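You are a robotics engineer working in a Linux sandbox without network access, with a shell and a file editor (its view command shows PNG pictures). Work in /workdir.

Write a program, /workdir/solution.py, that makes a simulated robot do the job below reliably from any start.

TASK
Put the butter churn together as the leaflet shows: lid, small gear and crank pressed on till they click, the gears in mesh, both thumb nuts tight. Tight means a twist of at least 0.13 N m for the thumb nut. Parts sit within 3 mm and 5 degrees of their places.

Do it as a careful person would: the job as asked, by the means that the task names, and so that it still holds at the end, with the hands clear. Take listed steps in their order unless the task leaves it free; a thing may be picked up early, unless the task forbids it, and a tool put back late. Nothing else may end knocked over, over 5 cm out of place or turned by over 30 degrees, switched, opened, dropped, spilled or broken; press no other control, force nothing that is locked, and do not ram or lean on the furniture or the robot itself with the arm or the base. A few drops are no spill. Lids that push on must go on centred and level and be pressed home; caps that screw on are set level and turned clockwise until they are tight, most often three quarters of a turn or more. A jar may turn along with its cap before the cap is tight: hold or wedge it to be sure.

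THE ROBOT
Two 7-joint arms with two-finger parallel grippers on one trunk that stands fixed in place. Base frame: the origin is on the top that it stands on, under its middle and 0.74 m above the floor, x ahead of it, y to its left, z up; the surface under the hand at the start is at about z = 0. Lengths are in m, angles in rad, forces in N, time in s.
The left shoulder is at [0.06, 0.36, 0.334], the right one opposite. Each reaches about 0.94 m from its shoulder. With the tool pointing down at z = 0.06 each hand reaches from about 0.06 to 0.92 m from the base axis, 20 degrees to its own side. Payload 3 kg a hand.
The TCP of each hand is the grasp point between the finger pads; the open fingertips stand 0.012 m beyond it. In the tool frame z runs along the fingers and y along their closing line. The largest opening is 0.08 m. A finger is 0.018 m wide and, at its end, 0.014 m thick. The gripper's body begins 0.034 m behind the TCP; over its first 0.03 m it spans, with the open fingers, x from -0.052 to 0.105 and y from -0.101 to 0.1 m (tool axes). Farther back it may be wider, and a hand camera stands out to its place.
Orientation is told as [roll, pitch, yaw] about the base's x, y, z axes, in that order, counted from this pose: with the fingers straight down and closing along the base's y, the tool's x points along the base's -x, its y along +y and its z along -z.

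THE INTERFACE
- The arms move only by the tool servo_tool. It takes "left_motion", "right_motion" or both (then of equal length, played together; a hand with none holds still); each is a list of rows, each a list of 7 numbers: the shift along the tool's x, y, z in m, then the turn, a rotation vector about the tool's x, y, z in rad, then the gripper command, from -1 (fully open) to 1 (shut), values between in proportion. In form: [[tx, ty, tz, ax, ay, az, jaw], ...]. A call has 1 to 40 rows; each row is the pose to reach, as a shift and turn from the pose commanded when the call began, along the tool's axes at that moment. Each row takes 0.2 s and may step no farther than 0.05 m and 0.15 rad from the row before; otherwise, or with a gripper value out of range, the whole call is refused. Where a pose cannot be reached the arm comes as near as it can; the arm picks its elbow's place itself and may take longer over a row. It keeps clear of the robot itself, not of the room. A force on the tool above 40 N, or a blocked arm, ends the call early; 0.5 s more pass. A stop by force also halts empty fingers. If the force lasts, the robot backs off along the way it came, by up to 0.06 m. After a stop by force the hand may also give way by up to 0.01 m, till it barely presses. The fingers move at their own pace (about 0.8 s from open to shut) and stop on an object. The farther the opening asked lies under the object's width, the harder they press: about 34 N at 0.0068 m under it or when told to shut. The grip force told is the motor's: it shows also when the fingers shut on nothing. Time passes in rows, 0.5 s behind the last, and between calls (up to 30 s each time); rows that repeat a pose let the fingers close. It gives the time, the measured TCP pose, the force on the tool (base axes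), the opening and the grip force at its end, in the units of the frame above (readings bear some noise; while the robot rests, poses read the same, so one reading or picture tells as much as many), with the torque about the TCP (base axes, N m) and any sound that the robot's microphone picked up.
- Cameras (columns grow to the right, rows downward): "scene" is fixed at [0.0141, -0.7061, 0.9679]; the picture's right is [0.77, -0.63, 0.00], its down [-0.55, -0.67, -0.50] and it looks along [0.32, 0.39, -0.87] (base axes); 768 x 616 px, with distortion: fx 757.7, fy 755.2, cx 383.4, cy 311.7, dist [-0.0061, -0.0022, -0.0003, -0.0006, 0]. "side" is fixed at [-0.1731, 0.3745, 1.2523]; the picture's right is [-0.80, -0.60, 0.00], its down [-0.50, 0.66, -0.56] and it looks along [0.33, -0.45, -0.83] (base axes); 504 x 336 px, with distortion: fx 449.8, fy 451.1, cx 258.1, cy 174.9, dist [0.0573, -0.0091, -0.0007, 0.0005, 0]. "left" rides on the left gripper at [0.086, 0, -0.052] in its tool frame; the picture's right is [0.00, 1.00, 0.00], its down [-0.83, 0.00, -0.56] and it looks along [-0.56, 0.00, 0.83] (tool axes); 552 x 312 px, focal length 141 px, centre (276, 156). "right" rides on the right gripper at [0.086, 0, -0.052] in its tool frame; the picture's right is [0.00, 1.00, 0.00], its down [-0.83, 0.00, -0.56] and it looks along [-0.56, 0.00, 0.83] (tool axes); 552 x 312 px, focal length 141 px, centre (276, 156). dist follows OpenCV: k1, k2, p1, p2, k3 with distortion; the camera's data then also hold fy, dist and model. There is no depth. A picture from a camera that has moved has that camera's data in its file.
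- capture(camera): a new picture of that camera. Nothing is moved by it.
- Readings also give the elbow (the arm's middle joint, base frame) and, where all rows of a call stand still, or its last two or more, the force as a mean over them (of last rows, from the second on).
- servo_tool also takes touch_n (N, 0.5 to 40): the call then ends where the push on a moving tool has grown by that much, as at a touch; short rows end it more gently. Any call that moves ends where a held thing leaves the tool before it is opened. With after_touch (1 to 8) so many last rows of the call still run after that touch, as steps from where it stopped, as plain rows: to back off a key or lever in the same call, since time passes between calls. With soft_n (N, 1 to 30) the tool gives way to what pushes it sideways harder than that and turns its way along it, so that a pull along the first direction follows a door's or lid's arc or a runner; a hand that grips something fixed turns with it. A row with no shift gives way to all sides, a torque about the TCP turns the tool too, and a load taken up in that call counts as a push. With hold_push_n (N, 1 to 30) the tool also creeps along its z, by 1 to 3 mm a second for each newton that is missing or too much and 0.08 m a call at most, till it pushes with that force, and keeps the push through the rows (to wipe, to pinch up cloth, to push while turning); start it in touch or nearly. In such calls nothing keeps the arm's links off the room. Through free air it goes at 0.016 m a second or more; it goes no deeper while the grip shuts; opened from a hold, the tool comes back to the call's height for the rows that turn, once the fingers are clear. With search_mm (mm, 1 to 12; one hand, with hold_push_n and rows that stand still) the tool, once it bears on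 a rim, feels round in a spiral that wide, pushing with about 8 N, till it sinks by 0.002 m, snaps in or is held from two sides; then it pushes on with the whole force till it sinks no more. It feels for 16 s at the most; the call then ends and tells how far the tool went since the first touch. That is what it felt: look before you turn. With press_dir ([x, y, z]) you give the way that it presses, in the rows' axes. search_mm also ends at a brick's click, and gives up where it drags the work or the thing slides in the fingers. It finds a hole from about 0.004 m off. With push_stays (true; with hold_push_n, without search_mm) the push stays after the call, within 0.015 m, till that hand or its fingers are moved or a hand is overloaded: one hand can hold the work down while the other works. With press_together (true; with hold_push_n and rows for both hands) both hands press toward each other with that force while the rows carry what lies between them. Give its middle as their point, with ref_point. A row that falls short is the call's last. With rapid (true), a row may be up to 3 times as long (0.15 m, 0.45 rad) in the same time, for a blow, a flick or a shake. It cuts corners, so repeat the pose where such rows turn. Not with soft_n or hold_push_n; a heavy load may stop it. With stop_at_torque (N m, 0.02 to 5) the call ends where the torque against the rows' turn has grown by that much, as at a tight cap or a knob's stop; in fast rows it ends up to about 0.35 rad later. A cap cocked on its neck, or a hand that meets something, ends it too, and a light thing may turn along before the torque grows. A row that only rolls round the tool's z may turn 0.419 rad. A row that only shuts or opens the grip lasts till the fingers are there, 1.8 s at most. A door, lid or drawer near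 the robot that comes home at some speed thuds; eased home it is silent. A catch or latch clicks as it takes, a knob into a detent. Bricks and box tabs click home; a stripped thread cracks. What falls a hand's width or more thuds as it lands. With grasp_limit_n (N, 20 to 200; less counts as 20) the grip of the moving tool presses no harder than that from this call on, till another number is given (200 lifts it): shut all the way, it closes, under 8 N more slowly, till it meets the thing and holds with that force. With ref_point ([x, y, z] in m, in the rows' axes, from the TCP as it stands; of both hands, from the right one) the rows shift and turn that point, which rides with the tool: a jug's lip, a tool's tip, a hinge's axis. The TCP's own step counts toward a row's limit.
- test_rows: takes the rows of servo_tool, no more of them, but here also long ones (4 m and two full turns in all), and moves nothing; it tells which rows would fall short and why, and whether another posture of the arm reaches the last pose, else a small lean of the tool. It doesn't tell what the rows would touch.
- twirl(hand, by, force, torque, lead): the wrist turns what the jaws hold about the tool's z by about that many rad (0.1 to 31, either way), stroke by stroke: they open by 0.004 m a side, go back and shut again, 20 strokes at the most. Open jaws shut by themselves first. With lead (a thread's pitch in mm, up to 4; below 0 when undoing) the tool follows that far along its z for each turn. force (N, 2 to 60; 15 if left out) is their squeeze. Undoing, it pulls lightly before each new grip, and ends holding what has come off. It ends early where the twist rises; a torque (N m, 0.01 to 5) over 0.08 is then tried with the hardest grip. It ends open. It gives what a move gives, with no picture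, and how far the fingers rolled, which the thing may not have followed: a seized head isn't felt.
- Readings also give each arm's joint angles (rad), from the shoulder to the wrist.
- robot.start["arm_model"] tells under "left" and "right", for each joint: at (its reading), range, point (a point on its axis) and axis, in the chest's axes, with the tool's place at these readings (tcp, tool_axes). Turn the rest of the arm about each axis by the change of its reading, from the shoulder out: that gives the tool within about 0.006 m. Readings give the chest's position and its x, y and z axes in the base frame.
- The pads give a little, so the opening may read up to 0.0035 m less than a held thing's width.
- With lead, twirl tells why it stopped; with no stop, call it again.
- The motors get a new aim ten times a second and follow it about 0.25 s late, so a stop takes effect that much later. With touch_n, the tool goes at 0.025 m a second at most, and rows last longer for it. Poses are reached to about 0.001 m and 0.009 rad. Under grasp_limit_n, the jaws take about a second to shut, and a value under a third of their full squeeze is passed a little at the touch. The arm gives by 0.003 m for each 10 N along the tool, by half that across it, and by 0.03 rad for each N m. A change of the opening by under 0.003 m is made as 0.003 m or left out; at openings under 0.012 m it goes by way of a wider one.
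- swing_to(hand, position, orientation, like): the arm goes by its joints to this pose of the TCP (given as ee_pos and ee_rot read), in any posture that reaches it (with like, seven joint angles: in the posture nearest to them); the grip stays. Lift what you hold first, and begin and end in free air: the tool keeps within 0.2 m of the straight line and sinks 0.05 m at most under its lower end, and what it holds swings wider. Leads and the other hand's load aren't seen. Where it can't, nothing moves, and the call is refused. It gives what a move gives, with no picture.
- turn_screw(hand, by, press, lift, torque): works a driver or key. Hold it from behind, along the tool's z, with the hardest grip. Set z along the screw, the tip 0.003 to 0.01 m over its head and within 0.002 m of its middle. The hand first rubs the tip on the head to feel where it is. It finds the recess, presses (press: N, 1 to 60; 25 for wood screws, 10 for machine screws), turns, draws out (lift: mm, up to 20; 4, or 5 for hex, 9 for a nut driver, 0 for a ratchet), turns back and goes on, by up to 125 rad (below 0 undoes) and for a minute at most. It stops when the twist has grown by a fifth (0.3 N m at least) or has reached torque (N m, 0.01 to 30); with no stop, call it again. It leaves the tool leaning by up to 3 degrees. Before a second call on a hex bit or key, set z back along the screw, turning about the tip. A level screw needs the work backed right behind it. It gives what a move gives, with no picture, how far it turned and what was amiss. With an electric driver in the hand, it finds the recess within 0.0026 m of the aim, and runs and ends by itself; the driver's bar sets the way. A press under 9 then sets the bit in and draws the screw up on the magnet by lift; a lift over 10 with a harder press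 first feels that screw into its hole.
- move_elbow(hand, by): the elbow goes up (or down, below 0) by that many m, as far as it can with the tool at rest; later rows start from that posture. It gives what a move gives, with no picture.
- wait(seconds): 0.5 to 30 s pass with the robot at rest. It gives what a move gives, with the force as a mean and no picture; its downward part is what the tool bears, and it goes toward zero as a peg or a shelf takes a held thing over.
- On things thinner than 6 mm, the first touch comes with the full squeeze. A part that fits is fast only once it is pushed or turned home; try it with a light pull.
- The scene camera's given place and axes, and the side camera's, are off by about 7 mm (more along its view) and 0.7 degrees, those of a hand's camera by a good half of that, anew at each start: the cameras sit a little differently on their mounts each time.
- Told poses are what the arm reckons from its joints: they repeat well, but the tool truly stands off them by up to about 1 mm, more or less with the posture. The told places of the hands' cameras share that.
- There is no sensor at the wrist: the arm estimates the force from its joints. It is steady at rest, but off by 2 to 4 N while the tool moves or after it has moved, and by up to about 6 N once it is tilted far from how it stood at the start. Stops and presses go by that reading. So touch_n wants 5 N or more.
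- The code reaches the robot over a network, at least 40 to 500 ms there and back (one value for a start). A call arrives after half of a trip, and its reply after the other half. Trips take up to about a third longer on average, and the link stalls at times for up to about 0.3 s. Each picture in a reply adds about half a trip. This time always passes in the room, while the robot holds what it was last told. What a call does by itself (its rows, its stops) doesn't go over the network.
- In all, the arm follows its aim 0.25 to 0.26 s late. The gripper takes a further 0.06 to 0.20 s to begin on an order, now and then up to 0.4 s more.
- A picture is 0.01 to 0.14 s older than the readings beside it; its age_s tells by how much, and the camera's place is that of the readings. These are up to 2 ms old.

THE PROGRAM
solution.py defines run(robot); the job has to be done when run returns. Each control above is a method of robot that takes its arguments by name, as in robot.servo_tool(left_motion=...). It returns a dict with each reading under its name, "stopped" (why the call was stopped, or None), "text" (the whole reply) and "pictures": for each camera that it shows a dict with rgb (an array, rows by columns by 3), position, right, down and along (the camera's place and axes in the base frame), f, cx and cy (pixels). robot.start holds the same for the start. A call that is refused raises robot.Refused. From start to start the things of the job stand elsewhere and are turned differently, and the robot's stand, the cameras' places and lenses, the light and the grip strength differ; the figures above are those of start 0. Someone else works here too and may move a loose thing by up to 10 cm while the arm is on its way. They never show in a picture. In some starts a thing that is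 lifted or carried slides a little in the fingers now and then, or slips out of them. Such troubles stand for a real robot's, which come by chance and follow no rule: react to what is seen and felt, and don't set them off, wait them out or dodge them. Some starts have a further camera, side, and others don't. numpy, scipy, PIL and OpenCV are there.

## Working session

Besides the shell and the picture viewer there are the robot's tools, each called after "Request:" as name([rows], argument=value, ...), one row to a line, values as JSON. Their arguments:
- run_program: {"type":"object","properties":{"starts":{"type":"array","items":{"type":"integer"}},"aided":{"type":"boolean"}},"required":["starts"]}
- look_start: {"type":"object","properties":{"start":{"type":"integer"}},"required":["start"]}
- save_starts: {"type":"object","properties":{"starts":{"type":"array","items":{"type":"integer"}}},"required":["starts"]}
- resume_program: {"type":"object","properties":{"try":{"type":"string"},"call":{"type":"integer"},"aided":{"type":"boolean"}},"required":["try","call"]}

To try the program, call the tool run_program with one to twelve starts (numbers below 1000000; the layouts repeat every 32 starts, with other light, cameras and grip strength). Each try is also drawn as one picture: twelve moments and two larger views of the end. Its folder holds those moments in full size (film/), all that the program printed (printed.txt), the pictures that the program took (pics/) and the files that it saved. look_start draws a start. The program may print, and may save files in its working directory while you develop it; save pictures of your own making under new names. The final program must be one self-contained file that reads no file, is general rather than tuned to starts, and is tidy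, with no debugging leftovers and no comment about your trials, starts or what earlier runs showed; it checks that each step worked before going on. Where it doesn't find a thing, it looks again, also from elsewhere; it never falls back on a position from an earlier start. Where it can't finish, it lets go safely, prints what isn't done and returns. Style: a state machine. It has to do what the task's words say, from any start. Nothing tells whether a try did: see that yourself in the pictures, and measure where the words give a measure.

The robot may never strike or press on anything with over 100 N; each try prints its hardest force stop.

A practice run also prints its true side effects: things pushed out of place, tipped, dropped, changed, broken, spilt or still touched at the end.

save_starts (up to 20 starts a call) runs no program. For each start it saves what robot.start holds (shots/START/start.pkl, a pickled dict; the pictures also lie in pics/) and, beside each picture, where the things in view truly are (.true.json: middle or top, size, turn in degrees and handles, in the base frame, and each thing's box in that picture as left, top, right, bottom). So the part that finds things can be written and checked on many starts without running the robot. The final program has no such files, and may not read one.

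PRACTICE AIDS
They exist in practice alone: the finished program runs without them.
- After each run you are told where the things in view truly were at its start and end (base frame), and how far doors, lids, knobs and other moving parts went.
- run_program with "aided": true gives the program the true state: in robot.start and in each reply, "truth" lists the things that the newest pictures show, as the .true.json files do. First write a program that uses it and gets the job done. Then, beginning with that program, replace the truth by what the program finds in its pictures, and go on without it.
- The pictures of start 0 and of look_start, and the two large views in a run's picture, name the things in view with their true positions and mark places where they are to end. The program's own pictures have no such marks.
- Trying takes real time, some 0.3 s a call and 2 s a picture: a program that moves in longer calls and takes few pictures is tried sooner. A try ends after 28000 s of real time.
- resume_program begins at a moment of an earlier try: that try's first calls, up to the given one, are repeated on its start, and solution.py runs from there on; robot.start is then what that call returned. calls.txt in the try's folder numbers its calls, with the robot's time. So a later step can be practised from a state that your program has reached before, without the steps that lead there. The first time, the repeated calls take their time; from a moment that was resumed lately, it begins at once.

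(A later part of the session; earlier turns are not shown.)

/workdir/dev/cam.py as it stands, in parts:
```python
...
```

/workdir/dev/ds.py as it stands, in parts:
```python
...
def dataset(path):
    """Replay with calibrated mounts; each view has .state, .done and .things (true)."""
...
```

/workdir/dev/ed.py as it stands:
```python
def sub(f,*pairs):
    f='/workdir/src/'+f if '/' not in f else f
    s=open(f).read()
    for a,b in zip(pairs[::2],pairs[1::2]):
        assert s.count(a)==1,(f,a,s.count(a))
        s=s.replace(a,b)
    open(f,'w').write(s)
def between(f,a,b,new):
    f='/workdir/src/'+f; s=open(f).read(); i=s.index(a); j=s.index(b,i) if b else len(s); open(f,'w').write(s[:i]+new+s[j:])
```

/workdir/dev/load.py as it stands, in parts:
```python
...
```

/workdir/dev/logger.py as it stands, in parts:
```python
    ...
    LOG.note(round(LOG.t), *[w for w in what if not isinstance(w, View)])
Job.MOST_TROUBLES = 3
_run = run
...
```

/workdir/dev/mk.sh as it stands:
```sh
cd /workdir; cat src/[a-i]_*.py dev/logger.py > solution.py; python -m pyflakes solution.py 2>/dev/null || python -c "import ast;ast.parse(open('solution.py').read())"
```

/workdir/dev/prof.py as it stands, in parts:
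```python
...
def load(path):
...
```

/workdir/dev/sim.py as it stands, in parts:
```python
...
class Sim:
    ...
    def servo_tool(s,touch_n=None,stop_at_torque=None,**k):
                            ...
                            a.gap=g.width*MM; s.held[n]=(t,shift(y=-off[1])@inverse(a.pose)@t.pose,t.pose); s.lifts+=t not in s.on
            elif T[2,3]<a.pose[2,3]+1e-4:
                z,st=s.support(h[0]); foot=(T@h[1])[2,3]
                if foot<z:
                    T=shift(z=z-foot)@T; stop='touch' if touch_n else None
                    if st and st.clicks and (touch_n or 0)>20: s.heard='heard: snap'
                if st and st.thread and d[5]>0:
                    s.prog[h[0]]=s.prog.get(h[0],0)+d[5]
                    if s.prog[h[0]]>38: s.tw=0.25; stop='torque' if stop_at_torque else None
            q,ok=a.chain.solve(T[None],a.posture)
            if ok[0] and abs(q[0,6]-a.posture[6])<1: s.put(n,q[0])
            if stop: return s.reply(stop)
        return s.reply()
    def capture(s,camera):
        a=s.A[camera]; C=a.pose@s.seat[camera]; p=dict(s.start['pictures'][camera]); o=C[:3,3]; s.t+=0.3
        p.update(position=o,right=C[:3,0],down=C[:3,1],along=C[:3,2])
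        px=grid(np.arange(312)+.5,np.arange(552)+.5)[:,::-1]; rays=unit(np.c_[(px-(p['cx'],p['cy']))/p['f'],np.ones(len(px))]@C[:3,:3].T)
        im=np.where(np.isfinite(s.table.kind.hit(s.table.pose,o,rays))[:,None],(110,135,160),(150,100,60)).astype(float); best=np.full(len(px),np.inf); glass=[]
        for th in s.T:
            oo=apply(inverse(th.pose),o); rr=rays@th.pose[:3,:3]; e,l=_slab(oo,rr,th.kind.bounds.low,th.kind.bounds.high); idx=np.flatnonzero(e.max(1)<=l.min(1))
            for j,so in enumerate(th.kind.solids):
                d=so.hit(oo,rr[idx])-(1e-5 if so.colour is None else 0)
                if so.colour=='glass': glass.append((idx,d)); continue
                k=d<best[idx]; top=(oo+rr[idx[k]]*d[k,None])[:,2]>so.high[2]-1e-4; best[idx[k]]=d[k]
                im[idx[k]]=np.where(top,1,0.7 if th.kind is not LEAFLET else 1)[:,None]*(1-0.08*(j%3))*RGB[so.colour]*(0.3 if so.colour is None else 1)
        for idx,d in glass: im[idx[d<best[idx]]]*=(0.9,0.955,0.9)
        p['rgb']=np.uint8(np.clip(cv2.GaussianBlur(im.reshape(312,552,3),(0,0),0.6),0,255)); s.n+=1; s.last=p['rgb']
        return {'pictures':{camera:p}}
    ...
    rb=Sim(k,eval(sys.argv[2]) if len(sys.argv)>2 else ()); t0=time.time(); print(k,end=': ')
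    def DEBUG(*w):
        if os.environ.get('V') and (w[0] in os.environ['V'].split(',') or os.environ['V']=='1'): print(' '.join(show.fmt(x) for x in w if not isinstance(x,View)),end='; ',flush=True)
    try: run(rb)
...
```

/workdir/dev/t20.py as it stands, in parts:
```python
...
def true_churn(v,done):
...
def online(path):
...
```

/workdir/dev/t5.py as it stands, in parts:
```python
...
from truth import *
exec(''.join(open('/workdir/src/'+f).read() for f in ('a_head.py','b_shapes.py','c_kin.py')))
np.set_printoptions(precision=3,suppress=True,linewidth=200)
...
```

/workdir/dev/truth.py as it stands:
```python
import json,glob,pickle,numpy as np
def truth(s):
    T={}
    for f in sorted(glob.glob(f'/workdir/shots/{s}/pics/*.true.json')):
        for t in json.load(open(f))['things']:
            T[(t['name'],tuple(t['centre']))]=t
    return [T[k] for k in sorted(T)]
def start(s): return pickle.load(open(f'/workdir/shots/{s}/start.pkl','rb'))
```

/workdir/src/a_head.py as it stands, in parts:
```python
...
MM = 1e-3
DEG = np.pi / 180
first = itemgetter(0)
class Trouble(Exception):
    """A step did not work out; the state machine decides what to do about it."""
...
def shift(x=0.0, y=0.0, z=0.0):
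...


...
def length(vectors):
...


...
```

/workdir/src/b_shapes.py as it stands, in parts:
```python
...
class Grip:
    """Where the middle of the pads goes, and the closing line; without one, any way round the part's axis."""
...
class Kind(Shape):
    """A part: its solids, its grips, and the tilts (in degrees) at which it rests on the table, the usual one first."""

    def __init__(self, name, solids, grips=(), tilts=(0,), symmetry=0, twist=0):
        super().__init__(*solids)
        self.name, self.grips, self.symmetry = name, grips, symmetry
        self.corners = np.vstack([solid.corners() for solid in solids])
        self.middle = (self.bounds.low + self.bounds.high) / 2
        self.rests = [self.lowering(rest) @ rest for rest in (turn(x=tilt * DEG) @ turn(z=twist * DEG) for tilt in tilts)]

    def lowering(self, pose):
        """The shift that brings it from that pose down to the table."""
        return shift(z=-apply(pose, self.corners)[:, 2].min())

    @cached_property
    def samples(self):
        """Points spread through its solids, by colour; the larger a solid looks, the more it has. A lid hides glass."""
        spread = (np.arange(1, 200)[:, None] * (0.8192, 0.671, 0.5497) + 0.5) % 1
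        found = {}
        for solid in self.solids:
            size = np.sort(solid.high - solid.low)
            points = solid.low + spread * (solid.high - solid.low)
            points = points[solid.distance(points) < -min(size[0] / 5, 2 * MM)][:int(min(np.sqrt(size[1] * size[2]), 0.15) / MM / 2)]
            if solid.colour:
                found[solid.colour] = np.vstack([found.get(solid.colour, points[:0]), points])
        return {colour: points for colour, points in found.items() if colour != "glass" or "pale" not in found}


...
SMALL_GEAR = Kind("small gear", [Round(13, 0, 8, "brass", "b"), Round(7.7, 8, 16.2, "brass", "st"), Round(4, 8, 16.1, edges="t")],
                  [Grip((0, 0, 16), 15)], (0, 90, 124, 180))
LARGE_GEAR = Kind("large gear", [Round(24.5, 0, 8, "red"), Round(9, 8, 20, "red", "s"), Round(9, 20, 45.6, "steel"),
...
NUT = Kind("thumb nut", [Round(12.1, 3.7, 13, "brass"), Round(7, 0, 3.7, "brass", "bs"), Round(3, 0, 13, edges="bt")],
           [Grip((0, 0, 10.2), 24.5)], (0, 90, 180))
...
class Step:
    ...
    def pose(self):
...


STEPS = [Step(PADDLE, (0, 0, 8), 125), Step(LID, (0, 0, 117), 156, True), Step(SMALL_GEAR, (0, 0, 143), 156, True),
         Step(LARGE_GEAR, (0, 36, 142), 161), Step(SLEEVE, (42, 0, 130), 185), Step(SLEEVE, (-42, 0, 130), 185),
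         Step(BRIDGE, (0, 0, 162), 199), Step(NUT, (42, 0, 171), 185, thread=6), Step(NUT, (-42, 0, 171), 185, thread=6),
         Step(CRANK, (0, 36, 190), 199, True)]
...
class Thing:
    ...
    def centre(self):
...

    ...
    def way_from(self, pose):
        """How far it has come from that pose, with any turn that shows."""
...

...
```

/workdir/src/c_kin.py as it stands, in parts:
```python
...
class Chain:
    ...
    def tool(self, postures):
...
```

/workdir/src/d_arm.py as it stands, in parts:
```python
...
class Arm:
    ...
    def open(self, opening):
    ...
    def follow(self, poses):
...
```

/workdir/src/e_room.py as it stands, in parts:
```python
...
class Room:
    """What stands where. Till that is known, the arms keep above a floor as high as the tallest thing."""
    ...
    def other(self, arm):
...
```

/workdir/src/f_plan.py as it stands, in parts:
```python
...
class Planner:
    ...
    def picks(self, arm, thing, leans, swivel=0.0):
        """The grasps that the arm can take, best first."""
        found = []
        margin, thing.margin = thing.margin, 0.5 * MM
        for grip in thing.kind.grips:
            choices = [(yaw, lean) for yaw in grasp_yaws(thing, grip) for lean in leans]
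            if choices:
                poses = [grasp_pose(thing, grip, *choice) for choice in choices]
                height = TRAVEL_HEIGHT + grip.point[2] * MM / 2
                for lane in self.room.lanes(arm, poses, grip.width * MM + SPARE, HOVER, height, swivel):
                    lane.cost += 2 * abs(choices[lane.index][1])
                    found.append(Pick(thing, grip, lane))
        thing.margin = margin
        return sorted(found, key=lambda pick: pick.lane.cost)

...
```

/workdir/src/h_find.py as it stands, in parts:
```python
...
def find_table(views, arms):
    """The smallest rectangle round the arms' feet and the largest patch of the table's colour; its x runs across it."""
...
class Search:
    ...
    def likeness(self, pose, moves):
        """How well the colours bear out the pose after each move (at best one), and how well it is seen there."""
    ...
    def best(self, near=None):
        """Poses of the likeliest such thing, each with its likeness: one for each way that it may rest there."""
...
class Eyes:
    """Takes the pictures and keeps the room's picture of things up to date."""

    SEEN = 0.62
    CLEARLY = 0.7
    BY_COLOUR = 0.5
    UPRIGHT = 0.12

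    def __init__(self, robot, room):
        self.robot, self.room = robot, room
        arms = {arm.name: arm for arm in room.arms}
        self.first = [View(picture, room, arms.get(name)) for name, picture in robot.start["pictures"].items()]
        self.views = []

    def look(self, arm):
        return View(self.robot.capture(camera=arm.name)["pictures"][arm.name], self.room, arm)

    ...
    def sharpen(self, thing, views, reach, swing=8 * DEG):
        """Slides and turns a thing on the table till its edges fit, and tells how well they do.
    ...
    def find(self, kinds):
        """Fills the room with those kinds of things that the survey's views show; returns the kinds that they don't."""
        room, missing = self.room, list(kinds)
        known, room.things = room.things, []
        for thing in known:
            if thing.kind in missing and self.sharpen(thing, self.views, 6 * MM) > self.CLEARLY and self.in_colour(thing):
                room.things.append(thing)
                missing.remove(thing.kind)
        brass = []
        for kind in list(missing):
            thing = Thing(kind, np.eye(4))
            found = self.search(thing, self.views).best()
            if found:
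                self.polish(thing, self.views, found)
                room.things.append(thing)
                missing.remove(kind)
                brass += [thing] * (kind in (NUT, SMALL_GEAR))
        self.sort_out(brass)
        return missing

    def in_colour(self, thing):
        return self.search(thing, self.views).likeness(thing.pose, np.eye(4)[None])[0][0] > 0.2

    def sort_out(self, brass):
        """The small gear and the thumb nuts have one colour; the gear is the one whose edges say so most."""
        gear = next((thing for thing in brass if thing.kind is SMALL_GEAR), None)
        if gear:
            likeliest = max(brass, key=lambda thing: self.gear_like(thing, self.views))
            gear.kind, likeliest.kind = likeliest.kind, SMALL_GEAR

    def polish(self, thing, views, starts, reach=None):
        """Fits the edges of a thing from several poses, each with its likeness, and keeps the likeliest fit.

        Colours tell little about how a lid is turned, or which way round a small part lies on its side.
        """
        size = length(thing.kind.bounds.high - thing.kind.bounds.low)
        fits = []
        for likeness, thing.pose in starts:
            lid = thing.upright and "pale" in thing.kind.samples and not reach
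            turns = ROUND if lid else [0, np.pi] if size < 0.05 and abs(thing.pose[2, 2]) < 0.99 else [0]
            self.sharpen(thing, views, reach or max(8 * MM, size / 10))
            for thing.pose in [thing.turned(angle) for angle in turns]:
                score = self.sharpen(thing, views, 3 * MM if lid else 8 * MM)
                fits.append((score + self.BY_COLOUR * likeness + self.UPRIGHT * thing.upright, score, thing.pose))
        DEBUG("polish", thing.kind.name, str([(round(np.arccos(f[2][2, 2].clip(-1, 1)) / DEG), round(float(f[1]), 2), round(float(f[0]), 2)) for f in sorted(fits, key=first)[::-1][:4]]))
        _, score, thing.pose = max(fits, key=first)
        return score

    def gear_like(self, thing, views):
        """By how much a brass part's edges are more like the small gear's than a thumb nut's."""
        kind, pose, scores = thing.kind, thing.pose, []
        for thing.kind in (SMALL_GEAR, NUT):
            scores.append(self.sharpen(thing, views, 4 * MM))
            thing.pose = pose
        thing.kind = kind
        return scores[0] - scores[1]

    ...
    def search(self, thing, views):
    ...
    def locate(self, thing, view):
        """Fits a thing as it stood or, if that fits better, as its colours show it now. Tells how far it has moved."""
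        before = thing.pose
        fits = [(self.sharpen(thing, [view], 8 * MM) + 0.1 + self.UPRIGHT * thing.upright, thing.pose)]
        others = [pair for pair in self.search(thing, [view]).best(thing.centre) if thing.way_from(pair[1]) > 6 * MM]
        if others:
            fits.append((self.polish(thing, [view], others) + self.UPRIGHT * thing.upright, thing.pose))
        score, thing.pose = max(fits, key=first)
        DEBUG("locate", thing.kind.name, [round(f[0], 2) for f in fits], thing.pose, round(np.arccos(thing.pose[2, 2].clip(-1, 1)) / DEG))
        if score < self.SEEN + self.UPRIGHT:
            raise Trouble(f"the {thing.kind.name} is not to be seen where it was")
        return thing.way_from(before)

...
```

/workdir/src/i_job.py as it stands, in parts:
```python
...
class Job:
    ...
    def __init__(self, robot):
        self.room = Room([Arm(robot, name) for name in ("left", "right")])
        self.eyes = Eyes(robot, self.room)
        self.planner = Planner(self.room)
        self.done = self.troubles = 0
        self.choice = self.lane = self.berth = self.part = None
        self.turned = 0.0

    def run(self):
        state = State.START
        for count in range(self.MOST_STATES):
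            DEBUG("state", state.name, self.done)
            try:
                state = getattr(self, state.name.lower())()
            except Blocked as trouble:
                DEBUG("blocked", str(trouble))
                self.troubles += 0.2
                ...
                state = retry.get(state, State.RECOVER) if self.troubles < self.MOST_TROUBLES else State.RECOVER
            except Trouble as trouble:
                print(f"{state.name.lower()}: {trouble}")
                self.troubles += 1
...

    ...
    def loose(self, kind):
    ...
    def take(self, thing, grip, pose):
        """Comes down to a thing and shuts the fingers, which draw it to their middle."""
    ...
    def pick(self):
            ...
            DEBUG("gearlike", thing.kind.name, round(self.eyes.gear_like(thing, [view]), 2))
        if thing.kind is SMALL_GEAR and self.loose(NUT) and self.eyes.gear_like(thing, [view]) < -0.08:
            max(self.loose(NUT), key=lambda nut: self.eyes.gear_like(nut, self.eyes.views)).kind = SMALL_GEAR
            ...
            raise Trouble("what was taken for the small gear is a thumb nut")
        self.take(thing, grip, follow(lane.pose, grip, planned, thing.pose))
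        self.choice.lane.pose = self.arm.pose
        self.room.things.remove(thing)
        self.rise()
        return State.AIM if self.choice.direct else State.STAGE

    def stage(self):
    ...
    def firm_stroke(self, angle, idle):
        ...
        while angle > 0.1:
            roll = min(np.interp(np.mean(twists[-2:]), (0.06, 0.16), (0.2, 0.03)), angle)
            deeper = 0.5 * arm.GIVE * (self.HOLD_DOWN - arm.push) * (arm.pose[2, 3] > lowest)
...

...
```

```bash
cd /workdir && cat > dev/t25.py <<'EOF'
exec(open('/workdir/dev/t20.py').read().split("if __name__=='__main__':\n  for")[0])
from itertools import groupby
# scores of true things in survey views
for path in sys.argv[1:]:
    R=online(path) if os.path.exists(path+'/online.pkl') else dataset(path); E=R.eyes; room=R.room
    for (state,done),vs in groupby(R.views,key=lambda v:(v.state,v.done)):
        vs=list(vs)
        if state!='SURVEY': continue
        room.table=find_table(E.first+vs,R.arms); E.views=vs; T={}
        for v in vs:
            for t in v.things: T[t.kind.name,tuple((t.pose[:2,3]*100).round())]=t
        vs[-1].things=list(T.values()); c=true_churn(vs[-1],done)
        room.things=[c]+[t for t in T.values() if length(t.pose[:2,3]-c.pose[:2,3])>0.06]
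        print(path[-2:],done,len(vs),' '.join(f"{t.kind.name[:5]}:{E.sharpen(t,vs,6*MM):.2f}/{E.search(t,vs).likeness(t.pose,np.eye(4)[None])[0][0]:.2f}" for t in room.things),flush=True)
        for v in vs: v.__dict__.pop('slopes',None); v.evidences={}
EOF
export OMP_NUM_THREADS=1; time timeout 560 python dev/t25.py runs/022_start{32,35,37,40,51,60}
```

```text
32 0 9 churn:1.07/0.74 paddl:1.23/0.72 large:1.33/0.63 bridg:1.36/0.74 sleev:1.53/0.84 sleev:1.46/0.73 lid:1.55/0.90 small:1.33/0.52 thumb:1.75/0.84 thumb:1.74/0.71 crank:1.36/0.68 leafl:1.05/0.59
32 1 9 churn:1.09/0.43 large:1.36/0.62 bridg:1.35/0.75 sleev:1.49/0.80 sleev:1.48/0.72 lid:1.53/0.90 small:1.29/0.49 thumb:1.73/0.85 thumb:1.76/0.85 crank:1.39/0.63 leafl:1.04/0.53
32 1 10 churn:1.12/0.41 large:1.36/0.62 bridg:1.38/0.76 sleev:1.54/0.83 sleev:1.42/0.73 lid:1.51/0.90 small:1.27/0.50 thumb:1.69/0.86 thumb:1.71/0.74 crank:1.29/0.67 leafl:1.13/0.54
35 0 11 churn:0.91/0.55 paddl:1.24/0.76 large:1.21/0.73 bridg:1.31/0.76 sleev:1.25/0.82 sleev:1.25/0.84 lid:1.43/0.90 small:1.26/0.79 thumb:1.77/0.75 thumb:1.52/0.83 crank:1.25/0.83 leafl:1.16/0.63
37 0 10 churn:0.97/0.72 paddl:1.12/0.64 large:1.35/0.56 bridg:1.40/0.76 sleev:1.39/0.72 sleev:1.15/0.73 lid:1.45/0.89 small:1.37/0.74 thumb:1.42/0.70 thumb:1.64/0.71 crank:1.36/0.77 leafl:0.99/0.61
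37 0 9 churn:0.98/0.81 paddl:1.06/0.65 large:1.31/0.62 bridg:1.42/0.73 sleev:1.47/0.73 sleev:1.08/0.82 lid:1.51/0.87 small:1.48/0.71 thumb:1.55/0.71 thumb:1.70/0.75 crank:1.19/0.73 leafl:1.00/0.59
37 6 9 churn:1.24/0.49 bridg:1.53/0.70 thumb:1.63/0.76 thumb:1.76/0.80 crank:1.33/0.79 leafl:1.06/0.60
40 0 10 churn:1.06/0.74 paddl:1.14/0.70 large:1.22/0.71 bridg:1.16/0.67 sleev:1.41/0.84 sleev:1.46/0.78 lid:1.39/0.89 small:1.36/0.78 thumb:1.49/0.84 thumb:1.71/0.89 crank:1.30/0.87 leafl:0.96/0.59
51 0 9 churn:1.10/0.74 paddl:1.45/0.63 large:1.25/0.75 bridg:1.69/0.71 sleev:1.50/0.64 sleev:1.27/0.74 lid:1.60/0.89 small:1.28/0.65 thumb:1.79/0.89 thumb:1.70/0.59 crank:1.51/0.86 leafl:0.96/0.62
60 0 9 churn:0.97/0.63 paddl:1.14/0.63 large:1.24/0.77 bridg:1.30/0.59 sleev:1.33/0.75 sleev:1.41/0.54 lid:1.37/0.91 small:1.26/0.79 thumb:1.55/0.91 thumb:1.71/0.92 crank:1.24/0.90 leafl:1.19/0.58
60 8 66 churn:1.08/0.43 thumb:1.58/0.69 crank:1.28/0.88 leafl:0.85/0.61
real	1m20.438s
user	1m17.841s
sys	0m2.792s
```

```bash
cd /workdir && cat > /tmp/e2.py <<'EOF'
exec(open('/workdir/dev/ed.py').read())
sub('h_find.py',
"""    CLEARLY = 0.7
""","""    CLEARLY = 1.05
""",
'''            if thing.kind in missing and self.sharpen(thing, self.views, 6 * MM) > self.CLEARLY and self.in_colour(thing):
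''','''            if thing.kind in missing and self.still_there(thing):
''',
'''    def in_colour(self, thing):
        return self.search(thing, self.views).likeness(thing.pose, np.eye(4)[None])[0][0] > 0.2
''','''    def still_there(self, thing):
        score = self.sharpen(thing, self.views, 6 * MM)
        likeness = self.search(thing, self.views).likeness(thing.pose, np.eye(4)[None])[0][0]
        return score + self.BY_COLOUR * likeness > self.CLEARLY
''')
sub('/workdir/dev/sim.py',"s.tw=0.25; stop='torque' if stop_at_torque else None","s.tw=0.25; stop='torque' if stop_at_torque else None",
"def DEBUG(*w):","Eyes.SEEN=0.4\n    def DEBUG(*w):")
sub('/workdir/dev/logger.py',"Job.MOST_TROUBLES = 3","Job.MOST_TROUBLES = 8")
EOF
python /tmp/e2.py && bash dev/mk.sh; export OMP_NUM_THREADS=1; (timeout 560 python dev/sim.py 5,19 > /tmp/s1.txt 2>&1 &) ; timeout 560 python dev/sim.py 8,10 "{5:('drop',1),3:('drop',3)}" 2>&1 | tail -20; cat /tmp/s1.txt | tail
```

```text
pick: the fingers did not close on the small gear
pick: the fingers did not close on the small gear
pick: the fingers did not close on the small gear
pick: the fingers did not close on the small gear
pick: the fingers did not close on the small gear
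pick: the fingers did not close on the small gear
pick: the fingers did not close on the small gear
pick: the fingers did not close on the small gear
Not done: small gear, large gear, sleeve, sleeve, bridge, thumb nut, thumb nut, crank
   calls 761 sim 947 cpu 476
```

```bash
cd /workdir && cat /tmp/s1.txt; export OMP_NUM_THREADS=1; sed -i "s/print(' '.join(show.fmt(x) for x in w if not isinstance(x,View)),end='; ',flush=True)/print(round(time.time()-t0),' '.join(show.fmt(x) for x in w if not isinstance(x,View)),end='; ',flush=True)/" dev/sim.py; V=state timeout 300 python dev/sim.py 5 2>&1 | cut -c1-2500
```

```text
5: pick: the fingers did not close on the small gear
pick: the fingers did not close on the small gear
pick: the fingers did not close on the small gear
pick: the fingers did not close on the small gear
pick: the fingers did not close on the small gear
pick: the fingers did not close on the small gear
pick: the fingers did not close on the small gear
pick: the fingers did not close on the small gear
pick: the fingers did not close on the small gear
pick: the fingers did not close on the small gear
pick: the fingers did not close on the small gear
pick: the fingers did not close on the small gear
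Not done: small gear, large gear, sleeve, sleeve, bridge, thumb nut, thumb nut, crank
   calls 761 sim 947 cpu 476
5: 0 state START 0; 1 state SURVEY 0; 26 state PLAN 0; 26 state PICK 0; 29 state AIM 0; 31 state SEAT 0; 31 state CHECK 0; 32 state PLAN 1; 32 state PICK 1; 33 state AIM 1; 35 state SEAT 1; 35 state PRESS 1; 35 state CHECK 1; 36 state PLAN 2; 36 state PICK 2; pick: the fingers did not close on the small gear
39 state RECOVER 2; 39 state SURVEY 2; 68 state PLAN 2; 69 state PICK 2; pick: the fingers did not close on the small gear
71 state RECOVER 2; 71 state SURVEY 2; 102 state PLAN 2; 102 state PICK 2; pick: the fingers did not close on the small gear
105 state RECOVER 2; 105 state SURVEY 2; 133 state PLAN 2; 133 state PICK 2; pick: the fingers did not close on the small gear
136 state RECOVER 2; 136 state SURVEY 2; 165 state PLAN 2; 166 state PICK 2; pick: the fingers did not close on the small gear
168 state RECOVER 2; 168 state SURVEY 2; 198 state PLAN 2; 199 state PICK 2; pick: the fingers did not close on the small gear
201 state RECOVER 2; 201 state SURVEY 2; 237 state PLAN 2; 238 state PICK 2; pick: the fingers did not close on the small gear
241 state RECOVER 2; 241 state SURVEY 2; 272 state PLAN 2; 273 state PICK 2; pick: the fingers did not close on the small gear
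276 state RECOVER 2; 276 state SURVEY 2; 
```

```bash
cd /workdir && export OMP_NUM_THREADS=1; V=polish,locate,take,gearlike timeout 50 python dev/sim.py 5 2>&1 | cut -c1-3500; cat dev/aid.py
```

```text
5: 5 polish leaflet [(36, 1.74, 2.06)]; 7 polish paddle [(0, 1.49, 2.02), (90, 0.53, 0.85), (112, 0.48, 0.82)]; 8 polish lid [(0, 1.58, 2.14), (0, 1.39, 1.94), (0, 1.32, 1.87), (0, 1.31, 1.86)]; 8 polish churn [(0, 0.81, 1.34)]; 9 polish large gear [(0, 1.69, 2.19)]; 10 polish bridge [(0, 1.27, 1.83)]; 11 polish crank [(81, 1.25, 1.73)]; 12 polish sleeve [(0, 1.44, 2.01)]; 12 polish sleeve [(0, 1.52, 2.06), (90, 0.8, 1.15), (90, 0.76, 1.12)]; 14 polish thumb nut [(0, 1.93, 2.52), (180, 1.62, 2.08), (90, 1.23, 1.69), (90, 1.21, 1.67)]; 16 polish thumb nut [(0, 1.48, 2.02), (180, 1.34, 1.77), (90, 1.14, 1.57), (90, 1.1, 1.53)]; 18 polish small gear [(180, 1.63, 2.07), (124, 1.62, 2.04), (0, 1.26, 1.79), (90, 1.29, 1.7)]; 20 locate paddle [(1.77)] [569.  386.1   0. ] 0; 21 locate paddle [(1.8)] [569.1 386.1   0. ] 0; 21 take 8.0 [  0.    0.  137.8]; 22 polish churn [(0, 0.79, 1.18)]; 22 locate churn [(1.01), (0.91)] [407.1  64.2   0. ] 0; 24 polish churn [(0, 0.69, 1.01)]; 24 locate churn [(0.92), (0.81)] [407.3  63.9   0. ] 0; 24 polish churn [(0, 0.92, 1.04)]; 25 locate lid [(1.88)] [ 460.3 -142.     0. ] 0; 26 locate lid [(1.96)] [ 460. -142.    0.] 0; 27 take 23.0 [ 0.   0.  26.5]; 27 polish churn [(0, 0.68, 0.97)]; 27 locate churn [(0.9), (0.8)] [407.3  63.7   0. ] 0; 29 locate churn [(0.84)] [407.   63.9   0. ] 0; 29 polish churn [(0, 1.58, 1.7)]; 30 polish small gear [(0, 1.47, 2.02), (124, 1.5, 1.94), (124, 1.4, 1.84), (90, 1.16, 1.6)]; 30 locate small gear [(2.25), (1.59)] [502.3  23.8  16.2] 180; 32 polish small gear [(124, 1.24, 1.68), (124, 1.12, 1.56), (0, 0.98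, 1.53), (90, 0.99, 1.42)]; 32 locate small gear [(2.1), (1.24)] [501.3  23.   16.2] 180; 32 gearlike small gear 0.48; 32 take 24.5 [ 1.7 -0.   1.9]; 
NAMES={'small gear':SMALL_GEAR,'thumb nut':NUT,'black sleeve':SLEEVE,'large gear':LARGE_GEAR,'gear bridge':BRIDGE,'butter churn crank':CRANK,'butter churn lid':LID,'maple paddle':PADDLE,'butter churn jar':JAR,'butter churn leaflet':LEAFLET}
BOX={JAR:(0,0,62.5),PADDLE:(0,0,74),LID:(0,0,34),SMALL_GEAR:(0,0,8),LARGE_GEAR:(0,0,28.5),SLEEVE:(0,0,16),BRIDGE:(0,20.5,4.5),NUT:(0,0,6.5),CRANK:(29.5,0,19.5)}
def true_thing(t):
    k=NAMES[t['name']]; c=t['centre']; R=turn(z=t['yaw']*DEG)
    if k is LEAFLET: return Thing(k,shift(c[0],c[1])@R@shift(y=-0.0965)@turn(x=-36*DEG),0.006)
    p=shift(*c)@R@turn(x=t['tilt']*DEG if t['tilt']>20 else 0)@shift(*-np.array(BOX[k])*MM)
    if t['tilt']<=20 and p[2,3]<0.002: p[2,3]=0
    return Thing(k,p)
```

```bash
cd /workdir && cat > /tmp/e3.py <<'EOF'
exec(open('/workdir/dev/ed.py').read())
sub('h_find.py',
'''        """The small gear and the thumb nuts have one colour; the gear is the one whose edges say so most."""
        gear = next((thing for thing in brass if thing.kind is SMALL_GEAR), None)
        if gear:
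            likeliest = max(brass, key=lambda thing: self.gear_like(thing, self.views))
''','''        """The small gear and the thumb nuts have one colour; the gear is the one whose edges say so most."""
        gear = next((thing for thing in brass if thing.kind is SMALL_GEAR), None)
        if gear and len(brass) > 1:
            for thing in brass:
                thing.pose = shift(*thing.centre[:2])
            likeliest = max(brass, key=lambda thing: self.gear_like(thing, self.views))
''',
'''        """By how much a brass part's edges are more like the small gear's than a thumb nut's."""''',
'''        """By how much an upright brass part's edges are more like the small gear's than a thumb nut's."""''')
sub('b_shapes.py',"[Grip((0, 0, 16), 15)], (0, 90, 124, 180))","[Grip((0, 0, 16), 15), Grip((0, 0, 4), 26, fits=False)], (0, 90, 124, 180))")
sub('f_plan.py',"""        for grip in thing.kind.grips:
            choices""","""        for grip in thing.kind.grips[0 if thing.upright else -1:]:
            choices""")
sub('b_shapes.py','''"""A part: its solids, its grips, and the tilts (in degrees) at which it rests on the table, the usual one first."""''',
'''"""A part: its solids, its grips, of which the last serves when it is not upright, and its tilts at rest in degrees."""''')
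sub('i_job.py',"if thing.kind is SMALL_GEAR and self.loose(NUT) and","if thing.kind is SMALL_GEAR and thing.upright and self.loose(NUT) and")
EOF
python /tmp/e3.py && bash dev/mk.sh; export OMP_NUM_THREADS=1; (timeout 400 python dev/sim.py 5,19 > /tmp/s1.txt 2>&1 &) ; timeout 400 python dev/sim.py 8,10 "{5:('drop',1),3:('drop',1)}" > /tmp/s2.txt 2>&1; cat /tmp/s1.txt /tmp/s2.txt | cut -c1-300| tail -40
```

```text
5: pick: the fingers did not close on the small gear
pick: the fingers did not close on the small gear
pick: the fingers did not close on the small gear
pick: the fingers did not close on the small gear
pick: the fingers did not close on the small gear
pick: the fingers did not close on the small gear
pick: the fingers did not close on the small gear
pick: the fingers did not close on the small gear
pick: the fingers did not close on the small gear
pick: the fingers did not close on the small gear
pick: the fingers did not close on the small gear
pick: the fingers did not close on the small gear
Not done: small gear, large gear, sleeve, sleeve, bridge, thumb nut, thumb nut, crank
   calls 732 sim 935 cpu 394
```

```bash
cd /workdir && export OMP_NUM_THREADS=1; V=polish,locate,take,gearlike timeout 45 python dev/sim.py 5 2>&1 | cut -c400-3500; echo; python - <<'EOF'
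exec(open('/workdir/dev/load.py').read())
for t in truth(5): print(t['name'],t['centre'],t['tilt'])
EOF
```

```text
0, 1.52, 2.06), (90, 0.8, 1.15), (90, 0.76, 1.12)]; 22 polish thumb nut [(0, 1.93, 2.52), (180, 1.62, 2.08), (90, 1.23, 1.69), (90, 1.21, 1.67)]; 24 polish thumb nut [(0, 1.48, 2.02), (180, 1.34, 1.77), (90, 1.14, 1.57), (90, 1.1, 1.53)]; 27 polish small gear [(180, 1.63, 2.07), (124, 1.62, 2.04), (0, 1.26, 1.79), (90, 1.29, 1.7)]; 30 locate paddle [(1.77)] [569.  386.1   0. ] 0; 31 locate paddle [(1.8)] [569.1 386.1   0. ] 0; 32 take 8.0 [  0.    0.  137.8]; 33 polish churn [(0, 0.79, 1.18)]; 33 locate churn [(1.01), (0.91)] [407.1  64.2   0. ] 0; 35 polish churn [(0, 0.69, 1.01)]; 35 locate churn [(0.92), (0.81)] [407.3  63.9   0. ] 0; 36 polish churn [(0, 0.92, 1.04)]; 37 locate lid [(1.88)] [ 460.3 -142.     0. ] 0; 38 locate lid [(1.96)] [ 460. -142.    0.] 0; 38 take 23.0 [ 0.   0.  26.5]; 39 polish churn [(0, 0.68, 0.97)]; 39 locate churn [(0.9), (0.8)] [407.3  63.7   0. ] 0; 40 locate churn [(0.84)] [407.   63.9   0. ] 0; 41 polish churn [(0, 1.58, 1.7)]; 43 polish small gear [(180, 2.14, 2.58), (124, 1.4, 1.83), (90, 1.38, 1.82), (124, 1.22, 1.66)]; 43 locate small gear [(1.32), (2.14)] [244.4  63.6  16.2] 180; 

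black sleeve [0.349, 0.488, 0.016] 0
black sleeve [0.508, 0.196, 0.016] 0
butter churn crank [0.298, -0.214, 0.012] 81
butter churn jar [0.407, 0.064, 0.063] 0
butter churn leaflet [0.668, 0.061, 0.133] 0
butter churn lid [0.46, -0.142, 0.034] 0
gear bridge [0.334, -0.079, 0.005] 0
large gear [0.215, -0.001, 0.029] 0
maple paddle [0.569, 0.386, 0.074] 0
small gear [0.246, 0.066, 0.008] 0
thumb nut [0.453, -0.243, 0.007] 0
thumb nut [0.503, 0.024, 0.007] 0
```

```bash
cd /workdir && cat > dev/t26.py <<'EOF'
exec(open('/workdir/dev/t20.py').read().split("if __name__=='__main__':\n  for")[0])
# other rests against the true upright one, in pick views
for path in sys.argv[1:]:
    R=online(path); E=R.eyes; room=R.room; sv=[v for v in R.views if v.state=='SURVEY'][:10]; room.table=find_table(E.first+sv,R.arms); out=''
    for v in R.views:
        if v.state!='PICK' or v.done not in (2,3,4,7): continue
        k=STEPS[v.done].kind; cand=[t for t in v.things if t.kind is k]
        t=min(cand,key=lambda t:length(t.pose[:2,3]-v.tool[:2,3])); room.things=[o for o in v.things if o.pose[2,3]<0.005]
        s0=E.sharpen(t,[v],4*MM); p=t.pose; res=[]
        for lk,pose in E.search(t,[v]).best(t.centre):
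            s=E.polish(t,[v],[(lk,pose)]); res.append(f'{np.arccos(t.pose[2,2].clip(-1,1))/DEG:.0f}:{s:.2f}/{lk:.2f}'); t.pose=p
        print(path[-2:],k.name[:7],f'z{v.tool[2,3]:.2f} {s0:.2f}',*res,flush=True); v.__dict__.pop('slopes',None); v.evidences={}
EOF
export OMP_NUM_THREADS=1; time timeout 560 python dev/t26.py runs/022_start{35,40,51}
```

```text
35 small g z0.26 1.27 0:1.26/0.83 90:0.99/0.84 124:1.01/0.86 180:1.17/0.84
35 small g z0.08 1.37 0:1.37/0.83 90:0.87/0.84 124:0.84/0.81 180:0.96/0.85
35 large g z0.27 1.31 0:1.31/0.71 112:0.86/0.69
35 large g z0.10 1.08 0:1.08/0.71 112:0.74/0.72
35 sleeve z0.26 1.22 0:1.22/0.35 90:0.72/0.39
35 sleeve z0.09 1.35 0:1.35/0.80 90:1.03/0.87
35 thumb n z0.26 1.90
35 thumb n z0.07 1.57 0:1.57/0.87 90:1.04/0.83 180:1.24/0.87
40 small g z0.26 1.17 0:1.20/0.79 90:0.90/0.82 124:1.04/0.84 180:1.19/0.80
40 small g z0.08 1.39 0:1.39/0.82 90:0.91/0.79 124:0.90/0.79 180:0.93/0.82
40 large g z0.27 1.38 0:1.35/0.71 112:0.79/0.69
40 large g z0.10 1.09 0:1.08/0.74 112:0.66/0.74
40 sleeve z0.26 1.31 0:1.28/0.85 90:0.70/0.74
40 sleeve z0.09 1.09 0:1.08/0.71 90:0.74/0.86
40 thumb n z0.25 1.77 0:1.78/0.87 90:0.95/0.87 180:1.45/0.87
40 thumb n z0.07 1.72 0:1.72/0.87 90:1.06/0.84 180:1.23/0.87
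51 small g z0.26 1.43 0:1.39/0.75 90:1.12/0.82 124:1.13/0.83 180:1.38/0.80
51 small g z0.08 1.71 0:1.72/0.77 90:1.11/0.81 124:0.97/0.75 180:1.04/0.87
51 small g z0.26 1.62 0:1.63/0.75 90:1.14/0.79 124:1.21/0.81 180:1.40/0.80
51 small g z0.08 1.60 0:1.59/0.77 90:0.92/0.79 124:1.03/0.78 180:1.08/0.84
51 large g z0.27 1.17 0:1.21/0.76 112:0.82/0.74
51 large g z0.10 1.18 0:1.18/0.59 112:0.62/0.53
51 large g z0.27 1.20 0:1.19/0.72 112:0.78/0.71
51 large g z0.10 1.21 0:1.21/0.70 112:0.78/0.68
51 sleeve z0.26 1.31 0:1.32/0.41 90:0.88/0.47
51 sleeve z0.09 1.17 0:1.17/0.68 90:0.86/0.87
51 thumb n z0.26 1.75 0:1.77/0.87 90:0.97/0.87 180:1.48/0.87
51 thumb n z0.07 1.66 0:1.66/0.87 90:1.06/0.82 180:1.18/0.86
real	0m24.445s
user	0m23.181s
sys	0m1.410s
```

```bash
cd /workdir && sed -i 's/(1-0.08\*(j%3))/(1-0.2*(j%3))/' dev/sim.py && export OMP_NUM_THREADS=1; (timeout 300 python -u dev/sim.py 5 > /tmp/s1.txt 2>&1 &) ; timeout 300 python -u dev/sim.py 8 "{5:('drop',1),3:('drop',1)}" > /tmp/s2.txt 2>&1; sleep 5; cat /tmp/s1.txt /tmp/s2.txt | cut -c1-300| uniq -c | tail -40
```

```text
      1 5: pick: the fingers did not close on the small gear
      6 pick: the fingers did not close on the small gear
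      1 8: pick: the fingers did not close on the small gear
      6 pick: the fingers did not close on the small gear
```

```bash
cd /workdir && export OMP_NUM_THREADS=1; V=locate,take,gearlike timeout 60 python dev/sim.py 5 2>&1 | cut -c400-1500; echo
```

```text
(0.81)] [407.1  64.    0. ] 0; 42 locate churn [(0.87)] [407.1  63.8   0. ] 0; 45 locate small gear [(1.41), (2.19)] [244.3  62.6  16.2] 180; 47 locate small gear [(2.16), (1.91)] [245.9  61.1  16.2] 180; 49 locate small gear [(1.08), (1.09)] [243.   54.1  15.4] 124; 51 locate small gear [(0.96), (2.18)] [249.6  67.7  16.2] 180; 54 locate small gear [(2.03), (1.65)] [244.9  70.3  16.2] 180; 55 locate small gear [(1.14), (0.87)] [245.   72.1  16.2] 180; 55 gearlike small gear -0.18; 55 take 15.0 [-0.1 -0.   4.7]; 
```

```bash
cd /workdir && sed -i 's/Eyes.SEEN=0.4$/Eyes.SEEN=0.4; Eyes.UPRIGHT=float(os.environ.get("U",1.2))/' dev/sim.py && export OMP_NUM_THREADS=1; (timeout 300 python -u dev/sim.py 5 > /tmp/s1.txt 2>&1 &) ; timeout 300 python -u dev/sim.py 8 "{5:('drop',0),3:('drop',0)}" > /tmp/s2.txt 2>&1; sleep 5; cat /tmp/s1.txt /tmp/s2.txt | cut -c1-300| uniq -c | tail -40
```

```text
      1 5: pick: what was taken for the small gear is a thumb nut
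      6 pick: what was taken for the small gear is a thumb nut
      1 8: pick: what was taken for the small gear is a thumb nut
      6 pick: what was taken for the small gear is a thumb nut
```

```bash
cd /workdir && cat > /tmp/e4.py <<'EOF'
exec(open('/workdir/dev/ed.py').read())
sub('i_job.py',
'''        if thing.kind is SMALL_GEAR and thing.upright and self.loose(NUT) and self.eyes.gear_like(thing, [view]) < -0.08:
            max(self.loose(NUT), key=lambda nut: self.eyes.gear_like(nut, self.eyes.views)).kind = SMALL_GEAR
            thing.kind = NUT
            raise Trouble("what was taken for the small gear is a thumb nut")
        self.take(thing, grip, follow(lane.pose, grip, planned, thing.pose))
''','''        try:
            self.take(thing, grip, follow(lane.pose, grip, planned, thing.pose))
        except Trouble:
            self.eyes.doubt(thing, view)
            raise
''')
sub('h_find.py',
'''    def polish(self, thing''','''    def doubt(self, thing, view):
        """If a small gear that could not be taken looks like a thumb nut from close by, the likeliest nut is the gear."""
        nuts = [other for other in self.room.things if other.kind is NUT]
        if nuts and thing.kind is SMALL_GEAR and thing.upright and self.gear_like(thing, [view]) < 0:
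            max(nuts, key=lambda nut: self.gear_like(nut, self.views)).kind, thing.kind = SMALL_GEAR, NUT

    def polish(self, thing''')
EOF
python /tmp/e4.py; bash dev/mk.sh; export OMP_NUM_THREADS=1; (timeout 300 python -u dev/sim.py 5 > /tmp/s1.txt 2>&1 &) ; timeout 300 python -u dev/sim.py 8 "{5:('drop',0),3:('drop',0)}" > /tmp/s2.txt 2>&1; sleep 5; cat /tmp/s1.txt /tmp/s2.txt | cut -c1-300| uniq -c | tail -40
```

```text
      1     ~~~~~~~~~~~~~~^^
      1   File "/workdir/src/i_job.py", line 44, in run
      1     state = getattr(self, state.name.lower())()
      1   File "/workdir/src/i_job.py", line 265, in tighten
      1     tight, resisted = self.firm_stroke(sweep if free < 0.3 else min(sweep, 1.5), np.mean(idle)), False
      1                       ~~~~~~~~~~~~~~~~^^^^^^^^^^^^^^^^^^^^^^^^^^^^^^^^^^^^^^^^^^^^^^^^^^^^^^^^^
      1   File "/workdir/src/i_job.py", line 291, in firm_stroke
      1     arm.play([(0, 0, deeper, 0, 0, roll)])
      1     ~~~~~~~~^^^^^^^^^^^^^^^^^^^^^^^^^^^^^^
      1   File "/workdir/src/d_arm.py", line 56, in play
      1     return self.check(self.robot.servo_tool(**{f"{self.name}_motion": motion}, **options), bool(options))
      1                       ~~~~~~~~~~~~~~~~~~~~~^^^^^^^^^^^^^^^^^^^^^^^^^^^^^^^^^^^^^^^^^^^^^^
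      1   File "/workdir/dev/sim.py", line 43, in servo_tool
      1     assert length(d[:3])<=0.05 and length(d[3:])<=(0.419 if length(d[:5])<1e-9 else 0.15),d
      1            ^^^^^^^^^^^^^^^^^^^^^^^^^^^^^^^^^^^^^^^^^^^^^^^^^^^^^^^^^^^^^^^^^^^^^^^^^^^^^^
      1 AssertionError: [0.  0.  0.  0.  0.  0.2]
      1 8:  [drop small gear]aim: the small gear is no longer held as it was taken
      1  [drop large gear]aim: the large gear is no longer held as it was taken
      1 Traceback (most recent call last):
      1   File "/workdir/dev/sim.py", line 91, in <module>
      1     try: run(rb)
      1          ~~~^^^^
      1   File "/workdir/src/i_job.py", line 368, in run
      1     Job(robot).run()
      1     ~~~~~~~~~~~~~~^^
      1   File "/workdir/src/i_job.py", line 44, in run
      1     state = getattr(self, state.name.lower())()
      1   File "/workdir/src/i_job.py", line 265, in tighten
      1     tight, resisted = self.firm_stroke(sweep if free < 0.3 else min(sweep, 1.5), np.mean(idle)), False
      1                       ~~~~~~~~~~~~~~~~^^^^^^^^^^^^^^^^^^^^^^^^^^^^^^^^^^^^^^^^^^^^^^^^^^^^^^^^^
      1   File "/workdir/src/i_job.py", line 291, in firm_stroke
      1     arm.play([(0, 0, deeper, 0, 0, roll)])
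      1     ~~~~~~~~^^^^^^^^^^^^^^^^^^^^^^^^^^^^^^
      1   File "/workdir/src/d_arm.py", line 56, in play
      1     return self.check(self.robot.servo_tool(**{f"{self.name}_motion": motion}, **options), bool(options))
      1                       ~~~~~~~~~~~~~~~~~~~~~^^^^^^^^^^^^^^^^^^^^^^^^^^^^^^^^^^^^^^^^^^^^^^
      1   File "/workdir/dev/sim.py", line 43, in servo_tool
      1     assert length(d[:3])<=0.05 and length(d[3:])<=(0.419 if length(d[:5])<1e-9 else 0.15),d
      1            ^^^^^^^^^^^^^^^^^^^^^^^^^^^^^^^^^^^^^^^^^^^^^^^^^^^^^^^^^^^^^^^^^^^^^^^^^^^^^^
      1 AssertionError: [0.  0.  0.  0.  0.  0.2]
```

```bash
cd /workdir && cat > /tmp/e5.py <<'EOF'
exec(open('/workdir/dev/ed.py').read())
sub('i_job.py',"(0.06, 0.16), (0.2, 0.03))","(0.06, 0.16), (0.145, 0.03))",
"            except Trouble as trouble:\n                print","            except (Trouble, self.robot.Refused) as trouble:\n                print",
"        self.room = Room([","        self.robot = robot\n        self.room = Room([")
EOF
python /tmp/e5.py; bash dev/mk.sh; export OMP_NUM_THREADS=1; (timeout 300 python -u dev/sim.py 5 > /tmp/s1.txt 2>&1 &) ; timeout 300 python -u dev/sim.py 8 "{5:('drop',0),3:('drop',0)}" > /tmp/s2.txt 2>&1; sleep 5; cat /tmp/s1.txt /tmp/s2.txt | cut -c1-300| uniq -c | tail -20
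```

```text
      1 5: pick: the crank is not to be seen where it was
     10 pick: the crank is not to be seen where it was
      1 8:  [drop small gear]aim: the small gear is no longer held as it was taken
      1  [drop large gear]aim: the large gear is no longer held as it was taken
      8 pick: the crank is not to be seen where it was
```

```bash
cd /workdir && cat > /tmp/e6.py <<'EOF'
exec(open('/workdir/dev/ed.py').read())
between('h_find.py',"        fits = [(self.sharpen(thing, [view], 8 * MM) + 0.1","        return thing.way_from(before)",
'''        score = self.sharpen(thing, [view], 8 * MM)
        fits = [(score + self.AS_IT_STOOD + self.UPRIGHT * thing.upright, score, thing.pose)]
        others = [pair for pair in self.search(thing, [view]).best(thing.centre) if thing.way_from(pair[1]) > 6 * MM]
        if others:
            score = self.polish(thing, [view], others)
            fits.append((score + self.UPRIGHT * thing.upright, score, thing.pose))
        _, score, thing.pose = max(fits, key=first)
        DEBUG("locate", thing.kind.name, [round(f[1], 2) for f in fits], thing.pose, round(np.arccos(thing.pose[2, 2].clip(-1, 1)) / DEG))
        if score < self.SEEN:
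            raise Trouble(f"the {thing.kind.name} is not to be seen where it was")
''')
sub('h_find.py',"    UPRIGHT = 0.12\n","    UPRIGHT = 0.12\n    AS_IT_STOOD = 0.1\n")
EOF
python /tmp/e6.py; bash dev/mk.sh; export OMP_NUM_THREADS=1; timeout 300 python -u dev/sim.py 5 2>&1 | cut -c1-300| uniq -c | tail -20
```

```text
      1 5: The butter churn is put together.
      1    calls 470 sim 644 cpu 108
```

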